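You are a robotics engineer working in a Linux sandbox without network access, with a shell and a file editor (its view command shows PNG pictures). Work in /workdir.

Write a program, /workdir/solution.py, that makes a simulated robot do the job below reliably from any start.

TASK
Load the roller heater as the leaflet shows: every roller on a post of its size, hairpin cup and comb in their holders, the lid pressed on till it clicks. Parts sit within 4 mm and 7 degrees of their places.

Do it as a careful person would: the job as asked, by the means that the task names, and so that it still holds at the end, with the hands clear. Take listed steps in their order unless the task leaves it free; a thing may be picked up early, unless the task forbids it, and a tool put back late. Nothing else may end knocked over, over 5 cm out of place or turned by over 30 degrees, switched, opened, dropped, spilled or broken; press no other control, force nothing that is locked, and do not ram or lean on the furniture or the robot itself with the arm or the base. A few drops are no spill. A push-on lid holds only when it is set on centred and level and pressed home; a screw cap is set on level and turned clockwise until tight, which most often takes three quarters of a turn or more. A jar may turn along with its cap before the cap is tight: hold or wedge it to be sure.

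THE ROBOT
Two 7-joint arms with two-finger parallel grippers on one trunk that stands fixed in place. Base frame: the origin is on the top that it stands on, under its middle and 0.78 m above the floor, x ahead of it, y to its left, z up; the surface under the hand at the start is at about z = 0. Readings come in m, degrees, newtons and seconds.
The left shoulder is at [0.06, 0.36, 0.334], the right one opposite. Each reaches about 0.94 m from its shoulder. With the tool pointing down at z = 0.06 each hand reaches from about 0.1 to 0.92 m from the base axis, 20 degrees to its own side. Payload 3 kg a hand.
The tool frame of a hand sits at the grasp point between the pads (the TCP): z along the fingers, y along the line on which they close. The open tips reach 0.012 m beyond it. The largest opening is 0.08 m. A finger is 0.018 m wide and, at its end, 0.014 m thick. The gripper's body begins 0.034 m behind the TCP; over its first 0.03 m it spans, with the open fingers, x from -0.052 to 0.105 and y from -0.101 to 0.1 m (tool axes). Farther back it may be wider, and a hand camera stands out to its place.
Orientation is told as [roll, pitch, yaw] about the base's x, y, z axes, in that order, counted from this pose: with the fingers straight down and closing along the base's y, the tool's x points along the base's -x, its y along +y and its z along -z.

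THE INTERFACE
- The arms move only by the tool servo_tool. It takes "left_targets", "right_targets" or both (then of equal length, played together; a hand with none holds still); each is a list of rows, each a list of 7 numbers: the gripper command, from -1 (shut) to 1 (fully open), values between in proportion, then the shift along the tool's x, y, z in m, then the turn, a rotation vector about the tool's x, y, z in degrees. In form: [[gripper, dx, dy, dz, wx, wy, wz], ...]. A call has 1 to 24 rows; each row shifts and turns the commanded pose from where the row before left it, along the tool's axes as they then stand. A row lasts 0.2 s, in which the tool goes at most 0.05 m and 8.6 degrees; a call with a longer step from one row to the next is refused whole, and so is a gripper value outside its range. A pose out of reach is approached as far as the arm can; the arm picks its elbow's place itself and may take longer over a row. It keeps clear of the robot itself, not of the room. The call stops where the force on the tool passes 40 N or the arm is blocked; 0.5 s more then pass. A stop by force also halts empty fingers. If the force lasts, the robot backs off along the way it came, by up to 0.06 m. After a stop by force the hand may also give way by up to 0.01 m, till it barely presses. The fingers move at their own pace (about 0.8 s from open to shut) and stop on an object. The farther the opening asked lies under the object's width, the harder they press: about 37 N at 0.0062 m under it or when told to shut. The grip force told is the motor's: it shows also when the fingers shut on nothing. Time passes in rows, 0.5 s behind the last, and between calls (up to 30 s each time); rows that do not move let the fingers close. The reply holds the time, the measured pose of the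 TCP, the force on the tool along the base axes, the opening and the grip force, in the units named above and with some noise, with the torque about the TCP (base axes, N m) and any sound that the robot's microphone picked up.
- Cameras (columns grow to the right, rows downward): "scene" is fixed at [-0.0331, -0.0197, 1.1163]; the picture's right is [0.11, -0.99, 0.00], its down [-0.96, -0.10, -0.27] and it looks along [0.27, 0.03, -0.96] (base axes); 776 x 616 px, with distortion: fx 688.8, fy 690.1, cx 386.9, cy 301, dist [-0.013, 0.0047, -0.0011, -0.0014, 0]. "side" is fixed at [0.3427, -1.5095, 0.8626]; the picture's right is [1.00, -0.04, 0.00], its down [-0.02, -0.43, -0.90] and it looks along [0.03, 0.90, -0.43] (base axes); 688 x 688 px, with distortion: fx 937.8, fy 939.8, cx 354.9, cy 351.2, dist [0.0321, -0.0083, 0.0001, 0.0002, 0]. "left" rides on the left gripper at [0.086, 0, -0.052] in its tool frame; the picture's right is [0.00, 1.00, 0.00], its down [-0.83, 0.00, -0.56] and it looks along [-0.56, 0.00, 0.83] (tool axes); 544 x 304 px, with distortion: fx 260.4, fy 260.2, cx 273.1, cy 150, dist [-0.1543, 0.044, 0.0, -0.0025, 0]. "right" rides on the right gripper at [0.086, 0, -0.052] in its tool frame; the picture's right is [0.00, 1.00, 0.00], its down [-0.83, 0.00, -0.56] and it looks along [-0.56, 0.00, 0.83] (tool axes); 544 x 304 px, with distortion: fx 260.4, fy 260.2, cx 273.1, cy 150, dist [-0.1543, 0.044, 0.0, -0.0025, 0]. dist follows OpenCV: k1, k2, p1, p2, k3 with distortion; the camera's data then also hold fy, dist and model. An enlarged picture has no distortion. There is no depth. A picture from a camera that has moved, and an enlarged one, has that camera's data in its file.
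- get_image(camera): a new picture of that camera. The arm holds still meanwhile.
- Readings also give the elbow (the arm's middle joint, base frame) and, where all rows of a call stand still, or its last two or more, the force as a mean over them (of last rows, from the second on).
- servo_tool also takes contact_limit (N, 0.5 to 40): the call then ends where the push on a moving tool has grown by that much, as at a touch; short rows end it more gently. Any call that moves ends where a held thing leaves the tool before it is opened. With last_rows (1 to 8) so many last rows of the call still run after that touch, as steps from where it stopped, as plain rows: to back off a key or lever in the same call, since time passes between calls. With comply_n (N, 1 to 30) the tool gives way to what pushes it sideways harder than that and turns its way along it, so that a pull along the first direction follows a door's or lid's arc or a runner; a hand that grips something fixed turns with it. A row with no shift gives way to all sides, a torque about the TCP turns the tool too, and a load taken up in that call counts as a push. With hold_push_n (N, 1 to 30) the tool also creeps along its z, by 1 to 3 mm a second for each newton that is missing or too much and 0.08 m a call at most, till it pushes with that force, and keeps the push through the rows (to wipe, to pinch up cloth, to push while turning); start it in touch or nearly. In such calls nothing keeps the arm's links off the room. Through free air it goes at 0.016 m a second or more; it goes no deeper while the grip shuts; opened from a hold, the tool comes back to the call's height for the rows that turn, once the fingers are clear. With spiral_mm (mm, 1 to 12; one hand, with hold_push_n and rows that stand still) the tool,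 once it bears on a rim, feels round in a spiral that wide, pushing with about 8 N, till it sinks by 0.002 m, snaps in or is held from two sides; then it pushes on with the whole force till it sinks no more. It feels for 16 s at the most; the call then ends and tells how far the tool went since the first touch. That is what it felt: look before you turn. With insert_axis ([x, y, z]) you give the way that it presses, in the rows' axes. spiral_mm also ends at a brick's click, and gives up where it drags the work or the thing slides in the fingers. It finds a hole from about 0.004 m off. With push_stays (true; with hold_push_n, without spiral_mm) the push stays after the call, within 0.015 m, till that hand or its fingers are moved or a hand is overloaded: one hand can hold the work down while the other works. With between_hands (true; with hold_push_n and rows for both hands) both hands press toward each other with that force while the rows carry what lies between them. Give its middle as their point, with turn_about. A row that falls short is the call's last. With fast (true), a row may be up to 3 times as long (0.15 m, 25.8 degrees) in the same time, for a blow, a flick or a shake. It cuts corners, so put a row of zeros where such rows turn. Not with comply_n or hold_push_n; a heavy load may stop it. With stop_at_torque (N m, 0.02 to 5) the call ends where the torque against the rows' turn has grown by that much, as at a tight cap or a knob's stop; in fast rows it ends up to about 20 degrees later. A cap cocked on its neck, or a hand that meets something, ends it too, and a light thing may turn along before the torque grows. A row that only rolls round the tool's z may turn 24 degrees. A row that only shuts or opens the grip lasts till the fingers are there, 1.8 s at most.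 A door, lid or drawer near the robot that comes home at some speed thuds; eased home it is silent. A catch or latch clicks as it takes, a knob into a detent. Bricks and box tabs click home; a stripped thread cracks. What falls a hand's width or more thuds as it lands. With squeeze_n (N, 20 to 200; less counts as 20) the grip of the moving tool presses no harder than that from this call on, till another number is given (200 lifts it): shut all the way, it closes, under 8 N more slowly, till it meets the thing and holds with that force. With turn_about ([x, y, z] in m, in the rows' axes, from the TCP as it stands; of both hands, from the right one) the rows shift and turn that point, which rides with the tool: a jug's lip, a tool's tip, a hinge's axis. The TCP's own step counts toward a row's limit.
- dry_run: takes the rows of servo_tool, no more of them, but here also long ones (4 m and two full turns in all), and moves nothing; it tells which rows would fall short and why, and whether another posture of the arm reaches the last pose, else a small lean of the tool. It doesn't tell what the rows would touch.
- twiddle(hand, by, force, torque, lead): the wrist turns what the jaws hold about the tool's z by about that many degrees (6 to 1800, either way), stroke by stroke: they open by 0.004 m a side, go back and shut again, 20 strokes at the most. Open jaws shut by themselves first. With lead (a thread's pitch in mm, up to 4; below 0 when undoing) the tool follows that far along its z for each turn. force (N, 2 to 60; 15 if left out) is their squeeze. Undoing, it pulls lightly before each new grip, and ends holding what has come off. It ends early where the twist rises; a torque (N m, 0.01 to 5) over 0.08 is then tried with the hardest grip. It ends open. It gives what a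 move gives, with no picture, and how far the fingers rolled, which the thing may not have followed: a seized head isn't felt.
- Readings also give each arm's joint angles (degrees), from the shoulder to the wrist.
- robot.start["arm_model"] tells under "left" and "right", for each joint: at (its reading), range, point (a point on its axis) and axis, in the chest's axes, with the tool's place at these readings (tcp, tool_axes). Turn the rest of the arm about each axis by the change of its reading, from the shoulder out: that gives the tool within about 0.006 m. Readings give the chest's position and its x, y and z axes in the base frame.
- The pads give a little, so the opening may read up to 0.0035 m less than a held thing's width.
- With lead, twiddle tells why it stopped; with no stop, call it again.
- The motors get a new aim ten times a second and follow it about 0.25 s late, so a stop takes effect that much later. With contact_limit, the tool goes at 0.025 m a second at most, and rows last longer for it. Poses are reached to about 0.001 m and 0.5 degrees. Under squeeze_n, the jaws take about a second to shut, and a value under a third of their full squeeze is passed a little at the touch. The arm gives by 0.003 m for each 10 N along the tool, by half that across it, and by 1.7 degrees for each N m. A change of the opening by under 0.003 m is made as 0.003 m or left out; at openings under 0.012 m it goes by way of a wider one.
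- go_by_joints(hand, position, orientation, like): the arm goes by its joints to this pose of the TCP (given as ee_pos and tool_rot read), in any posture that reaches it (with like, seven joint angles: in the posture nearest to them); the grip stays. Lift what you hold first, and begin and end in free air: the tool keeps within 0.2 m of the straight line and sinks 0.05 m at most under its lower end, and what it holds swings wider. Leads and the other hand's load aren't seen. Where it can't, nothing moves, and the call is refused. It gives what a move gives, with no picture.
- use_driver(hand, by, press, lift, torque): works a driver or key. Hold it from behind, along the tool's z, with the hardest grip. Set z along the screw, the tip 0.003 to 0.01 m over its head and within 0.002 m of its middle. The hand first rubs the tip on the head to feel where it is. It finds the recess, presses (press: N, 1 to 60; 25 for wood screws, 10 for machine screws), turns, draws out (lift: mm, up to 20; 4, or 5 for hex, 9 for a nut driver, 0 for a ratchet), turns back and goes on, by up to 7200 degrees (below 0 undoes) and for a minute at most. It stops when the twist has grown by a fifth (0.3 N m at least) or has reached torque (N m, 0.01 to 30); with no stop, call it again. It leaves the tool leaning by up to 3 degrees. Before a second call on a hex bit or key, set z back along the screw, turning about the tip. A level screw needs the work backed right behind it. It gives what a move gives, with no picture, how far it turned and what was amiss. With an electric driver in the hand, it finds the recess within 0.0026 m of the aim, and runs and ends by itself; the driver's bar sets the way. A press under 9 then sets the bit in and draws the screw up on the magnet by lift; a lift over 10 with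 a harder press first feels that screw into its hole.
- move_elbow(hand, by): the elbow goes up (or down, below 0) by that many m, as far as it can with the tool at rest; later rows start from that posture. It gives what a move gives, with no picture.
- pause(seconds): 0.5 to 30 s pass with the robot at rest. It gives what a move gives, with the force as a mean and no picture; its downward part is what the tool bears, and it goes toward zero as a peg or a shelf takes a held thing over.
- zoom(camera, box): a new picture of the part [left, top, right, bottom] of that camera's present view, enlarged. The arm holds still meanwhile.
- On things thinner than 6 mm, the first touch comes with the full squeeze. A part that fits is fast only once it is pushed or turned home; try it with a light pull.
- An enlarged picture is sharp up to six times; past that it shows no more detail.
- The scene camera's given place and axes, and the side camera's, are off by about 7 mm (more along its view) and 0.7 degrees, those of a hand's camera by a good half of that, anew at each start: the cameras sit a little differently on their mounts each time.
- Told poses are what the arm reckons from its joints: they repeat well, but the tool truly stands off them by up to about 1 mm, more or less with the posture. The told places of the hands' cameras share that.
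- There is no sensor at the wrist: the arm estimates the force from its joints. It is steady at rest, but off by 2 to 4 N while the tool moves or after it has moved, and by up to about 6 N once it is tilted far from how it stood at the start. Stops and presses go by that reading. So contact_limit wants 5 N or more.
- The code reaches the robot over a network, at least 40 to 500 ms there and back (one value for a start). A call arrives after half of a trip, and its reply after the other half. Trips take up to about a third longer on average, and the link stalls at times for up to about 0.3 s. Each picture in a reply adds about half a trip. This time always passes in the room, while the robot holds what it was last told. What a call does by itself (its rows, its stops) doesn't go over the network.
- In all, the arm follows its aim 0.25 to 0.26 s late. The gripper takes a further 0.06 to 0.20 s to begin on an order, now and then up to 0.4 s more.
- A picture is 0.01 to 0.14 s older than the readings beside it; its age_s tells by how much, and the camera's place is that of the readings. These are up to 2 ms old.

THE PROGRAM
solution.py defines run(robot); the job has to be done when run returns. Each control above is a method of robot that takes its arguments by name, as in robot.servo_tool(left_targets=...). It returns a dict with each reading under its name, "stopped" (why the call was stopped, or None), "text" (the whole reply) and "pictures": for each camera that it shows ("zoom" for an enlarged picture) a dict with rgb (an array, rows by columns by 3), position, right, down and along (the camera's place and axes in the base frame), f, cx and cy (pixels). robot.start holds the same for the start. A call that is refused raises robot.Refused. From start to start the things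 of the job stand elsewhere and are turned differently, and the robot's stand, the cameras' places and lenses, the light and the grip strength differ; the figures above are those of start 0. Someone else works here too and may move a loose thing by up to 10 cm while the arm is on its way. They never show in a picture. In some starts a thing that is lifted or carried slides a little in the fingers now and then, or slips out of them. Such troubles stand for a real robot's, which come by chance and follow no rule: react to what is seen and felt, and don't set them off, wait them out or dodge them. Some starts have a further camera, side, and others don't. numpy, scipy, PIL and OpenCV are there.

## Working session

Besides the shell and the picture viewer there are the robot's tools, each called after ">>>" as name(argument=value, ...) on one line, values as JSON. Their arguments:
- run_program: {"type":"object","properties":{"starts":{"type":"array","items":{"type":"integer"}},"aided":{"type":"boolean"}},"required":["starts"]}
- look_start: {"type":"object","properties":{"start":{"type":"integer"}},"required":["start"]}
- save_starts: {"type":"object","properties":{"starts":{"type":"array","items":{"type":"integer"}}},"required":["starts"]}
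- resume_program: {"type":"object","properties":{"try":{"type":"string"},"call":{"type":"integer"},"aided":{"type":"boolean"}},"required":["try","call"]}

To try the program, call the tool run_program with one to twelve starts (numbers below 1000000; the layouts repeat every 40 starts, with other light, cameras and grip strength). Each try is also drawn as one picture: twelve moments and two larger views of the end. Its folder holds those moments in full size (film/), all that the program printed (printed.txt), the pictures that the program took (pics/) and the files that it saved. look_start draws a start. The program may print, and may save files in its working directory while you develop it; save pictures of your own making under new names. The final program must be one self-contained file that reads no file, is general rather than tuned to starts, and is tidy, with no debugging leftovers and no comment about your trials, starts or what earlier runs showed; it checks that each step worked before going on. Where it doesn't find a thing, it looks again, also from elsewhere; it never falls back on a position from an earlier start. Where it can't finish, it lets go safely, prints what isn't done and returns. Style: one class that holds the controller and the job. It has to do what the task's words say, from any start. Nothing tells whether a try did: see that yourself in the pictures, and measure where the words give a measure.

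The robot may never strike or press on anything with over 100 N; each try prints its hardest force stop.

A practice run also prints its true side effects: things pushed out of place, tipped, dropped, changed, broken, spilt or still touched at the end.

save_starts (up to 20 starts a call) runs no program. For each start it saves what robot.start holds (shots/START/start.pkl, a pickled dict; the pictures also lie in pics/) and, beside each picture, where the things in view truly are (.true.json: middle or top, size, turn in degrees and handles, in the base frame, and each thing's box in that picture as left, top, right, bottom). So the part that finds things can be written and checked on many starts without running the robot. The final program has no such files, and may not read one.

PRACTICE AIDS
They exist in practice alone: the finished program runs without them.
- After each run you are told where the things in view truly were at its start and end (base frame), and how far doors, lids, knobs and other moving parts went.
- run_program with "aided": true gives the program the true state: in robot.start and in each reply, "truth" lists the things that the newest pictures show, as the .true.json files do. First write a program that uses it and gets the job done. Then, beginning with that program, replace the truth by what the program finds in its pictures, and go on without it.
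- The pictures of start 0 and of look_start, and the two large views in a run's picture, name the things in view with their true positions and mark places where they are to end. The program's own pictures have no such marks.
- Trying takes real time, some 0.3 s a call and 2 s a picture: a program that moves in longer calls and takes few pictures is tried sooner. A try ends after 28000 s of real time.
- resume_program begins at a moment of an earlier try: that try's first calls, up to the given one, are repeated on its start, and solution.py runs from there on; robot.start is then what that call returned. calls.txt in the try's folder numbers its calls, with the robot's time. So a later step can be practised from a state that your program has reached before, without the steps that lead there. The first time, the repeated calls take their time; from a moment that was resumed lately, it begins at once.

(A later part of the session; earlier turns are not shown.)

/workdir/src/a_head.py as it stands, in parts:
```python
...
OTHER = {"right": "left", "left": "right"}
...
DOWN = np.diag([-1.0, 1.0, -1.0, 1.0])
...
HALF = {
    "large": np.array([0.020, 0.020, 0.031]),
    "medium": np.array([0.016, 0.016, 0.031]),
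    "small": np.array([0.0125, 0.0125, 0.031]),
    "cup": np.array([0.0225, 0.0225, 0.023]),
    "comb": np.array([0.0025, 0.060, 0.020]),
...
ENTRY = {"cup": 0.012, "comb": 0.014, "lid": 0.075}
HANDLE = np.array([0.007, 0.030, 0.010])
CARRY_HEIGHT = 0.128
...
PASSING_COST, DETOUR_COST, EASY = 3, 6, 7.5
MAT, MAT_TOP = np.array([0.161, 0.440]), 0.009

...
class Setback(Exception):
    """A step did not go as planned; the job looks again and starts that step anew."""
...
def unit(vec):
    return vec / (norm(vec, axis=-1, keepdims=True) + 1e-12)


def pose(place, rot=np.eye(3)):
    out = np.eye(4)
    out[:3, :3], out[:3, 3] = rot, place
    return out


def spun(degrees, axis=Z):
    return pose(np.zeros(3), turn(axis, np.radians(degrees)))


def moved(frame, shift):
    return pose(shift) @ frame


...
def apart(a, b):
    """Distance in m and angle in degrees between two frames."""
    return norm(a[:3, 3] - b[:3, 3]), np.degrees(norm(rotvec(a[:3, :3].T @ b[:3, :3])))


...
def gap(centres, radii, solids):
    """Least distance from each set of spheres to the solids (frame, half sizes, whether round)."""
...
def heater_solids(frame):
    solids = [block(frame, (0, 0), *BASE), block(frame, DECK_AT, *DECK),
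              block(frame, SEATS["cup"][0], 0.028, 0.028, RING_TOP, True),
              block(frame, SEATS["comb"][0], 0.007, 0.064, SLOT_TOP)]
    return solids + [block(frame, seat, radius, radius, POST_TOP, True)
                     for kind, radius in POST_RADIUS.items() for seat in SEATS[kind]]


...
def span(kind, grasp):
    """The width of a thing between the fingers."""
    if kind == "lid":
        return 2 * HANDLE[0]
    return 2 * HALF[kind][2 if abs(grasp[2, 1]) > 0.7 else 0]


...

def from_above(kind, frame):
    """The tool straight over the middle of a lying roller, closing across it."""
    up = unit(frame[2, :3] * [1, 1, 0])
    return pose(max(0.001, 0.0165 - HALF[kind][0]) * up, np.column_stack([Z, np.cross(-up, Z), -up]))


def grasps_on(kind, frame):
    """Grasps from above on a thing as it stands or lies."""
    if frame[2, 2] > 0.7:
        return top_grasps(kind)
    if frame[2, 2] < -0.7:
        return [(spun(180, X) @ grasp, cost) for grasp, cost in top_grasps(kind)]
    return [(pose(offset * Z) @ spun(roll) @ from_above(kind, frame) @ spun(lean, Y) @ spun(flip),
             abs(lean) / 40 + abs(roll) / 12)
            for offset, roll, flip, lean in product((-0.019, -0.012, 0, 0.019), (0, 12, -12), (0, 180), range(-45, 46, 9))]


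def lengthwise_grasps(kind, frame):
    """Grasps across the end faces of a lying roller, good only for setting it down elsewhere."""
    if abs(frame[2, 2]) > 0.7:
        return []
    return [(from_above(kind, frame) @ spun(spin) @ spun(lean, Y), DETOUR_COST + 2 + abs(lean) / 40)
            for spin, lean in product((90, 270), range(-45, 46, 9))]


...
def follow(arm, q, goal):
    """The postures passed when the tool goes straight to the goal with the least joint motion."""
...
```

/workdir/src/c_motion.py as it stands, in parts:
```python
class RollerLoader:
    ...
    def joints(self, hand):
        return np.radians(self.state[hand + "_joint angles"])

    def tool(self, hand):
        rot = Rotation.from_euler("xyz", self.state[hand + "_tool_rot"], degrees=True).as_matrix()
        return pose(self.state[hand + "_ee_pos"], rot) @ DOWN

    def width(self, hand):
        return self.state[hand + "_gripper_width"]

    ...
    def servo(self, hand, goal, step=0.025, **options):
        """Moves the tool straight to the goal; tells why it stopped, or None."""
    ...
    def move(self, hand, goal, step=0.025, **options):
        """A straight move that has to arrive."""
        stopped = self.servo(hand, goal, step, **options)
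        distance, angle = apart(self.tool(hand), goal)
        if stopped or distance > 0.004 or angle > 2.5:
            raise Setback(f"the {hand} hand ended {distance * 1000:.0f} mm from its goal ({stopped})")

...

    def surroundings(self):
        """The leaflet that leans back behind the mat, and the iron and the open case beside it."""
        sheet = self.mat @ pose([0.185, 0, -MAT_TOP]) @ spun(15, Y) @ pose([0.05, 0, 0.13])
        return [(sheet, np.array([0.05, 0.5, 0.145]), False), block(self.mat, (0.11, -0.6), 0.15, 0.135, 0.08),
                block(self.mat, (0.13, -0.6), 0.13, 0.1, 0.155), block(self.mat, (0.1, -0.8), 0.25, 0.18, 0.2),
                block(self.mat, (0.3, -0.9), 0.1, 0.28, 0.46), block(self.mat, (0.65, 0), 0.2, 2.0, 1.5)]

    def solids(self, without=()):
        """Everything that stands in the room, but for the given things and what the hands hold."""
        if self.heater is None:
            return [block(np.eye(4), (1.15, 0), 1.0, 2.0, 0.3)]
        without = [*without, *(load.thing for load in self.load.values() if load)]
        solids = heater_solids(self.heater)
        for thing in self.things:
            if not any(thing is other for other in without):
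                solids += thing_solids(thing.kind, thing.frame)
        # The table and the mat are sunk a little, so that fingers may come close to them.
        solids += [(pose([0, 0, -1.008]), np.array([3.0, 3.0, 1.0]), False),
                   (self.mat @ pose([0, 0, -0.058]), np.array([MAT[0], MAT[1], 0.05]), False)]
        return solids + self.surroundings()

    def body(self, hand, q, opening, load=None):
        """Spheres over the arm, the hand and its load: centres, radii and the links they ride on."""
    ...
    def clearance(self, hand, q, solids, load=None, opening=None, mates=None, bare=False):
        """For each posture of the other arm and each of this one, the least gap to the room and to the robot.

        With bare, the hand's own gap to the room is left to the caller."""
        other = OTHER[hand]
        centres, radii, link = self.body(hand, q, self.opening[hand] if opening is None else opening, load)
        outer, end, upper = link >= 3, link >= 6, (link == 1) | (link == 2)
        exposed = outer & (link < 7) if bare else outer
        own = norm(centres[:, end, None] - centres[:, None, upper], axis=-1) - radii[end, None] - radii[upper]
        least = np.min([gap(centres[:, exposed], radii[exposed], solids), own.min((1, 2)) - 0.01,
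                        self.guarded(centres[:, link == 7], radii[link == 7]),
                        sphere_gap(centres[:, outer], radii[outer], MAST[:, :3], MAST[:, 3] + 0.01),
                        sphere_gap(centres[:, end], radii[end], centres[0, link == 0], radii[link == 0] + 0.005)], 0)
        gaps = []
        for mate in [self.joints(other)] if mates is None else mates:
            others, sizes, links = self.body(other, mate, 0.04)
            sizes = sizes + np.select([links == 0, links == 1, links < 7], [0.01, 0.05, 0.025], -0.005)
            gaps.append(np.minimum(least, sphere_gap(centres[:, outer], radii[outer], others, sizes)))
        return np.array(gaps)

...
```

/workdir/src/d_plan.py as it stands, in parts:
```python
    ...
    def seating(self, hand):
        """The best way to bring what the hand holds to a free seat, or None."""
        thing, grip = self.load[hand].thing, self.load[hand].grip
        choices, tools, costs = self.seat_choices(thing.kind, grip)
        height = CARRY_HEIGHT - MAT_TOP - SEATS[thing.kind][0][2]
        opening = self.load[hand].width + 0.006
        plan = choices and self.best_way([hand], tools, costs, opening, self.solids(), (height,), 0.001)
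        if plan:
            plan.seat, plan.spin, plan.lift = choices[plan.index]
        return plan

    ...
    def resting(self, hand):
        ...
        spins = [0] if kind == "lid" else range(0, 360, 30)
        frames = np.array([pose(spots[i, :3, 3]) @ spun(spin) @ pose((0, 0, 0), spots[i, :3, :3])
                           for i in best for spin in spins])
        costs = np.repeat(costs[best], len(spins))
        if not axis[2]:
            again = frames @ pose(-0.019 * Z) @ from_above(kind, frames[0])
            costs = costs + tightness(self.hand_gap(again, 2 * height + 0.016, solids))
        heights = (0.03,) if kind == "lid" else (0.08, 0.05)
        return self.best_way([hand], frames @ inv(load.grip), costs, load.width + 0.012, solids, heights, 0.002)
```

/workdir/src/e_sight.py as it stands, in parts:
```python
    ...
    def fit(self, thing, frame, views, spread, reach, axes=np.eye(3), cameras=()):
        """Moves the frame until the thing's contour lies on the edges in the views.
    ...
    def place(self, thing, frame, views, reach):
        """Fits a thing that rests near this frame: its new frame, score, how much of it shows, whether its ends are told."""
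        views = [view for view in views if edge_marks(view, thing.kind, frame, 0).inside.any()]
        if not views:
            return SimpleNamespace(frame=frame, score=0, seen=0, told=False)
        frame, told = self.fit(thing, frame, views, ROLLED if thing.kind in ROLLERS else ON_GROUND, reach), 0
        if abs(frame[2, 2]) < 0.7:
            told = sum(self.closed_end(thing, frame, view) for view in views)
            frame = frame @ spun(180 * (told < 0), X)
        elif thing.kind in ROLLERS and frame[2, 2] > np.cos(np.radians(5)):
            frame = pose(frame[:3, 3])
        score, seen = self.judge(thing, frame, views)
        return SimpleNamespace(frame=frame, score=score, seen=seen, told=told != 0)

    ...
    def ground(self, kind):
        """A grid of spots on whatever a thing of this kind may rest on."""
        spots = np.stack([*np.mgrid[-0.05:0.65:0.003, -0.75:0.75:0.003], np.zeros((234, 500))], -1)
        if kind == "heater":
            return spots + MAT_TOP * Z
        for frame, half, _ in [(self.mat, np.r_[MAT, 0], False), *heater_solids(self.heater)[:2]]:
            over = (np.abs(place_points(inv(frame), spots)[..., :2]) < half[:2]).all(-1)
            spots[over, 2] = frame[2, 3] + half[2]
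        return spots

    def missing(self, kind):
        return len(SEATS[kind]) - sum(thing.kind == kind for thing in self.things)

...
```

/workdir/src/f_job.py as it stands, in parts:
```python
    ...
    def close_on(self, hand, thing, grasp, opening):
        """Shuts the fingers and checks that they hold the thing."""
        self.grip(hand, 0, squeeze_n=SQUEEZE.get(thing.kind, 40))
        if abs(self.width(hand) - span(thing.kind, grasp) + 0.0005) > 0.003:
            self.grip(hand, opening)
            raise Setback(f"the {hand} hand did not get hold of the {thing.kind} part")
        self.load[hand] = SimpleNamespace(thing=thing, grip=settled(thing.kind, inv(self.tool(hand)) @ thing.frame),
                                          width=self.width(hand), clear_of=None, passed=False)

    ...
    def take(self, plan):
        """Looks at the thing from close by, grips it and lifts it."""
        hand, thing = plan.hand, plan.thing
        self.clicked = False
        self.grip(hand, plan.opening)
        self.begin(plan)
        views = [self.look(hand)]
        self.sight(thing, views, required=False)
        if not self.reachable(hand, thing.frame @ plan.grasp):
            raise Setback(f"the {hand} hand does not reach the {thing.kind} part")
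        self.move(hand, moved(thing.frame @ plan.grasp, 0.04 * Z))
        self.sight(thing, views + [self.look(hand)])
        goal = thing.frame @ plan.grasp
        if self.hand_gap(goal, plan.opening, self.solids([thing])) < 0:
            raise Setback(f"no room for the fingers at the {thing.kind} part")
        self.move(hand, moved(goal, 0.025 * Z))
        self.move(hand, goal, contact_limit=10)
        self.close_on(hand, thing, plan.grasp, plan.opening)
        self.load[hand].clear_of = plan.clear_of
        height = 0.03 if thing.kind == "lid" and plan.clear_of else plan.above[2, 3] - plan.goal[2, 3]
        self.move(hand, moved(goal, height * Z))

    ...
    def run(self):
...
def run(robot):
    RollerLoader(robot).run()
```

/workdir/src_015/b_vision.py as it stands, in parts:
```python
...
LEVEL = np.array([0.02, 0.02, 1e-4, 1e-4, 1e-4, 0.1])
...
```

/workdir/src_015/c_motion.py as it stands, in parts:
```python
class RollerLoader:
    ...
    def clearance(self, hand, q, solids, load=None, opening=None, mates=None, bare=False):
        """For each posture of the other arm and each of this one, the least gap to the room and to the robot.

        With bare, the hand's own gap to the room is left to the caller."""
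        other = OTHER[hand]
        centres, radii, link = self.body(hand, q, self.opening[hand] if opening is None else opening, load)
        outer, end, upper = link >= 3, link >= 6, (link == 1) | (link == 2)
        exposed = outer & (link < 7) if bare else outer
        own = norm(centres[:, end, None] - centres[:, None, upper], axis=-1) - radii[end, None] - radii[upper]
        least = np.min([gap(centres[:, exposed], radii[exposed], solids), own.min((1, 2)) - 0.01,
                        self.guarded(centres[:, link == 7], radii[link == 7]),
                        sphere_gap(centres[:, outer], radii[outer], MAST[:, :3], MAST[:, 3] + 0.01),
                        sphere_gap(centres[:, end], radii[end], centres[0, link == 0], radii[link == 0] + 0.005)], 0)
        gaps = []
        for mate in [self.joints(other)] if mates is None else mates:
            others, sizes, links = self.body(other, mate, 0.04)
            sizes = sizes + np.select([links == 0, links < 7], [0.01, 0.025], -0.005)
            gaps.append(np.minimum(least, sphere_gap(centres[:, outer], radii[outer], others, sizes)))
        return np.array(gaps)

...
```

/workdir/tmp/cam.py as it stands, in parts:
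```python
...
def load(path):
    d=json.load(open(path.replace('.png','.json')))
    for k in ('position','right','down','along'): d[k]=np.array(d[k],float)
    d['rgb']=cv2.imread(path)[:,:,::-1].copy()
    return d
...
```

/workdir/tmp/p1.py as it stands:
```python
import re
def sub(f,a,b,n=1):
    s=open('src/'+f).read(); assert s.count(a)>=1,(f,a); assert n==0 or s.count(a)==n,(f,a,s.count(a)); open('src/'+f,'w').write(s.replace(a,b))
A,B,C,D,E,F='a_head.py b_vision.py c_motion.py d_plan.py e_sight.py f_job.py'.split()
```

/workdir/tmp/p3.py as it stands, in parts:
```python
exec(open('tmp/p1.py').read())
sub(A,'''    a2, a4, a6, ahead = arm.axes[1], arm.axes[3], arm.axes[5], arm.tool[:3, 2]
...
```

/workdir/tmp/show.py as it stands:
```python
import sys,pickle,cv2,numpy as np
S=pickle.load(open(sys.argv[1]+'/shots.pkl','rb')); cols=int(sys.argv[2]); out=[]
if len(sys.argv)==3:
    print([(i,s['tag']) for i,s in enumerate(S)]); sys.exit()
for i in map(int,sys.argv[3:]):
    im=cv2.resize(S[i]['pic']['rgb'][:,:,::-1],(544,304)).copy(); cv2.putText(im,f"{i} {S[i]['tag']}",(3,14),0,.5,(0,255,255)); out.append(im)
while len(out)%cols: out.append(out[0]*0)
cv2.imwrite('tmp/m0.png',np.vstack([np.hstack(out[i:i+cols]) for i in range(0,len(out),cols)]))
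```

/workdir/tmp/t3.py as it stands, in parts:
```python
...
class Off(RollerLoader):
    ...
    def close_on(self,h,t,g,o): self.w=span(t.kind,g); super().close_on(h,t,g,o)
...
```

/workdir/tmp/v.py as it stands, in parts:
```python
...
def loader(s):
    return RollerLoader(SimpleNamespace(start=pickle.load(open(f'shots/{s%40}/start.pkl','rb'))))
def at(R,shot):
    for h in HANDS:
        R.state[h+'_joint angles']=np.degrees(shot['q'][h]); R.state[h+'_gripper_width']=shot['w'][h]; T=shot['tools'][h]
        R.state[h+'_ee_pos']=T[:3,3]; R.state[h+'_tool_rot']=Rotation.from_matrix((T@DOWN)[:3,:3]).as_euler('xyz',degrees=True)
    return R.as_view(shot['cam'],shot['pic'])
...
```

```bash
cd /workdir; cat > tmp/p4.py <<'E'
exec(open('tmp/p1.py').read())
sub(C,'np.select([links == 0, links == 1, links < 7], [0.01, 0.05, 0.025], -0.005)','np.select([links == 0, links < 7], [0.01, 0.025], -0.005)')
sub(A,'MAT, MAT_TOP = np.array([0.161, 0.440]), 0.009','MAT, MAT_TOP, MAT_RIM = np.array([0.161, 0.440]), 0.009, 0.002')
sub(C,'''        without = [*without, *(load.thing for load in self.load.values() if load)]
''','''        beside = any(self.height_at(thing.frame[:3, 3]) == 0 for thing in without)
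        without = [*without, *(load.thing for load in self.load.values() if load)]
''')
sub(C,'''        # The table and the mat are sunk a little, so that fingers may come close to them.
''','''        # What a thing is taken from is sunk a little, so that the fingers may come close to it.
''')
sub(C,'(self.mat @ pose([0, 0, -0.058]), np.array([MAT[0], MAT[1], 0.05]), False)]','(moved(self.mat, ((MAT_RIM if beside else -0.008) - 0.05) * Z), np.r_[MAT, 0.05], False)]')
sub(C,'''    def surroundings(self):''','''    def height_at(self, spots):
        """The height of the table, the mat or the heater under the spots."""
        heights = np.zeros(spots.shape[:-1])
        for frame, half, _ in [(self.mat, np.r_[MAT, 0], False), *heater_solids(self.heater)[:2]]:
            over = (np.abs((spots - frame[:3, 3]) @ frame[:3, :2]) < half[:2]).all(-1)
            heights = np.where(over, frame[2, 3] + half[2], heights)
        return heights

    def surroundings(self):''')
s=open('src/'+E).read(); i=s.index('        if kind == "heater":\n            return spots'); j=s.index('    def missing(')
open('src/'+E,'w').write(s[:i]+'''        spots[..., 2] = MAT_TOP if kind == "heater" else self.height_at(spots)
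        return spots

'''+s[j:])
sub(E,'''        if abs(frame[2, 2]) < 0.7:
            told = sum(''','''        if abs(frame[2, 2]) < 0.09:
            sink = self.height_at(frame[:3, 3]) + HALF[thing.kind][0] - frame[2, 3]
            if abs(sink) < 0.006:
                frame = self.fit(thing, moved(frame, sink * Z), views, LEVEL, 0.003)
        if abs(frame[2, 2]) < 0.7:
            told = sum(''')
sub(A,'''    return [(pose(offset * Z) @ spun(roll) @ from_above(kind, frame) @ spun(lean, Y) @ spun(flip),
             abs(lean) / 40 + abs(roll) / 12)
            for offset, roll, flip, lean in product((-0.019, -0.012, 0, 0.019), (0, 12, -12), (0, 180), range(-45, 46, 9))]
''','''    return [(pose(offset * Z) @ spun(roll) @ from_above(kind, frame, rise) @ spun(lean, Y) @ spun(flip),
             abs(lean) / 40 + abs(roll) / 12 + 200 * rise)
            for offset, (roll, rise), flip, lean in product((-0.019, -0.012, 0, 0.019), ROLLS, (0, 180), range(-45, 46, 9))]
''')
sub(A,'''def from_above(kind, frame):
    """The tool straight over the middle of a lying roller, closing across it."""
    up = unit(frame[2, :3] * [1, 1, 0])
    return pose(max(0.001, 0.0165 - HALF[kind][0]) * up,''','''def from_above(kind, frame, rise=0.001):
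    """The tool straight over the middle of a lying roller, closing across it."""
    up = unit(frame[2, :3] * [1, 1, 0])
    return pose(max(rise, 0.0165 - HALF[kind][0]) * up,''')
sub(A,'HANDLE = ','''# Turns about a lying roller's axis and heights over that axis at which it may be taken.
ROLLS = ((0, 0.001), (0, 0.006), (12, 0.003), (-12, 0.003), (24, 0.004), (-24, 0.004))
HANDLE = ''')
sub(A,'''    return [(from_above(kind, frame) @ spun(spin) @ spun(lean, Y), DETOUR_COST + 2 + abs(lean) / 40)
            for spin, lean in product((90, 270), range(-45, 46, 9))]''','''    return [(from_above(kind, frame, rise) @ spun(spin) @ spun(lean, Y), DETOUR_COST + 2 + abs(lean) / 40 + 100 * rise)
            for rise, spin, lean in product((0.001, 0.007), (90, 270), range(-45, 46, 9))]''')
sub(F,'''        if abs(self.width(hand) - span(thing.kind, grasp) + 0.0005) > 0.003:
''','''        short = span(thing.kind, grasp) - self.width(hand)
        # In a lengthwise grasp a pad may enter the roller's open end.
        if not -0.0025 < short < (0.013 if abs(grasp[2, 1]) > 0.7 else 0.0035):
''')
sub(F,'''width=self.width(hand), clear_of=None, passed=False)''','''width=self.width(hand), breadth=self.width(hand) + 2 * max(short, 0),
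                                          clear_of=None, passed=False)''')
sub(F,'load.width + ','load.breadth + ',2)
sub(D,'self.load[hand].width + 0.006','self.load[hand].breadth + 0.006')
sub(D,'load.width + 0.012','min(0.08, load.breadth + 0.012)')
sub(F,'''        self.move(hand, goal, contact_limit=10)
        self.close_on(hand, thing,''','''        if self.servo(hand, goal, step=0.009, contact_limit=10):
            if apart(self.tool(hand), goal)[0] > 0.004:
                raise Setback(f"the {hand} hand met something on its way to the {thing.kind} part")
            self.move(hand, moved(self.tool(hand), 0.001 * Z))
        self.close_on(hand, thing,''')
E
python tmp/p4.py; cat > tmp/g6.py <<'E'
exec(open('tmp/v.py').read())
def T(p,r): return pose(p,Rotation.from_euler('xyz',r,degrees=True).as_matrix())@DOWN
def probe(run,i,h,p,r,w):
    R=loader(int(run.split('start')[1])); S=pickle.load(open(f'runs/{run}/shots.pkl','rb')); sh=S[i]; at(R,sh); print(run,sh['tag'])
    R.heater,R.mat,R.things=sh['heater'],sh['mat'],[SimpleNamespace(**t) for t in sh['things']]
    A=R.arms[h]; tool=T(p,r); q=follow(A,R.joints(h),tool)[-1]; c,rad,l=R.body(h,q,w)
    t=min(R.things,key=lambda t:apart(t.frame,tool)[0])
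    for i,s in enumerate(R.solids([t])):
        g=np.array([gap(c[k][None],rad[k],[s]) for k in range(len(c))]); g[l<3]=1
        if g.min()<.015: k=g.argmin(); print('  ',i,s[0][:3,3]*100,s[1]*100,'gap',round(g.min()*1000),'link',l[k],(inv(tool)@np.r_[c[k],1])[:3]*1000)
    o,orad,ol=R.body(OTHER[h],R.joints(OTHER[h]),.04); d=cdist(c,o)-rad[:,None]-orad; a,b=np.unravel_index(d.argmin(),d.shape); print('   other',round(d.min()*1000),l[a],ol[b],np.degrees(q).round())
    return R
probe('016_start44',114,'left',[0.1986, 0.276, 0.0479],[0.2, 48.0, -90.0],.02)
probe('016_start41',40,'left',[0.1916, -0.3847, 0.0748],[0.1, -34.8, -165.1],.056)
probe('016_start66',64,'left',[0.1845, -0.2305, 0.0213],[11.9, -1.6, 178.4],.048)
probe('016_start66',70,'left',[0.1846, -0.2287, 0.0229],[-12.6, 17.3, -5.2],.048)
probe('016_start62',48,'left',[0.1168, -0.2205, 0.0245],[-1.4, -17.7, -91.2],.078)
E
OMP_NUM_THREADS=1 python tmp/g6.py; grep -E "^  #10[3-7]" runs/016_start41/log.txt | cut -c1-220; python tmp/show.py runs/016_start41 2 39 40 60 61
```

```text
016_start44 take comb
   0 [28.33  4.86  2.6 ] [11.  14.   1.7] gap 9 link 7 [-41.  -8. -57.]
   11 [25.05 14.17  5.15] [0.63 0.63 4.25] gap 12 link 7 [ -17.   40. -125.]
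   14 [30.15 14.16  8.1 ] [1.6 1.6 3.1] gap 13 link 7 [ -17.   72. -120.]
   16 [25.05 14.17  8.1 ] [1.25 1.25 3.1 ] gap -3 link 7 [ -17.   40. -125.]
   other 315 4 3 [106.  13. -47. 171. -22.  44. -12.]
016_start41 take large
   25 [ 33.25 -34.88   4.1 ] [1.6 1.6 3.1] gap 9 link 7 [ 87.  -0. -53.]
   other 39 7 0 [  52.   64.   32.   68.    7.   55. -100.]
016_start66 take medium
   27 [   0.     0.  -100.8] [300. 300. 100.] gap 10 link 7 [  4. -31.   6.]
   other 46 7 0 [  68.   38.    9.  121.   -3.   11. -104.]
016_start66 take medium
   0 [34.46 -1.09  2.6 ] [11.  14.   1.7] gap 14 link 7 [-10.  91. -45.]
   27 [   0.     0.  -100.8] [300. 300. 100.] gap 11 link 7 [-4. 31.  6.]
   other 59 7 0 [ 43.  44.  32. 117.  -1.  20.  64.]
016_start62 take large
   17 [ 21.26 -15.54   3.93] [1.6 1.6 3.1] gap 13 link 7 [ -0.  74. -76.]
   20 [12.36 -9.44  1.22] [1.25 1.25 3.1 ] gap 14 link 7 [ 87.  -0. -53.]
   28 [32.55  4.3  -3.9 ] [16.1 44.   5. ] gap -1 link 7 [ 4. 46.  6.]
   other 45 7 0 [ 80.  36.   6. 128.  16.  -1. -23.]
  #103 servo l {} t=178.8 p=[0.1914, -0.3844, 0.0916] rot=[0.0, -35.9, -164.9] F=[-0.6, -1.5, 0.1] T=[0.14, -0.07, 0.04] w=0.056 g=0.1 stop=None []
  #105 servo l {} t=180.0 p=[0.1915, -0.3846, 0.0778] rot=[0.1, -35.5, -165.0] F=[-2.9, -1.1, 2.6] T=[0.0, -0.45, 0.26] w=0.056 g=0.1 stop=None []
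  #106 servo l {'contact_limit': 10} t=181.2 p=[0.1916, -0.3847, 0.0748] rot=[0.1, -34.8, -165.1] F=[-4.0, -0.9, 0.3] T=[0.02, -0.29, 0.03] w=0.056 g=0.0 stop=stopped in row 1 (left hand): the force on the tool changed b
  #107 servo l {} t=182.4 p=[0.1934, -0.3837, 0.1481] rot=[-0.2, -36.0, -164.9] F=[-0.5, -1.1, 0.4] T=[0.18, -0.07, 0.22] w=0.056 g=0.1 stop=None []
```

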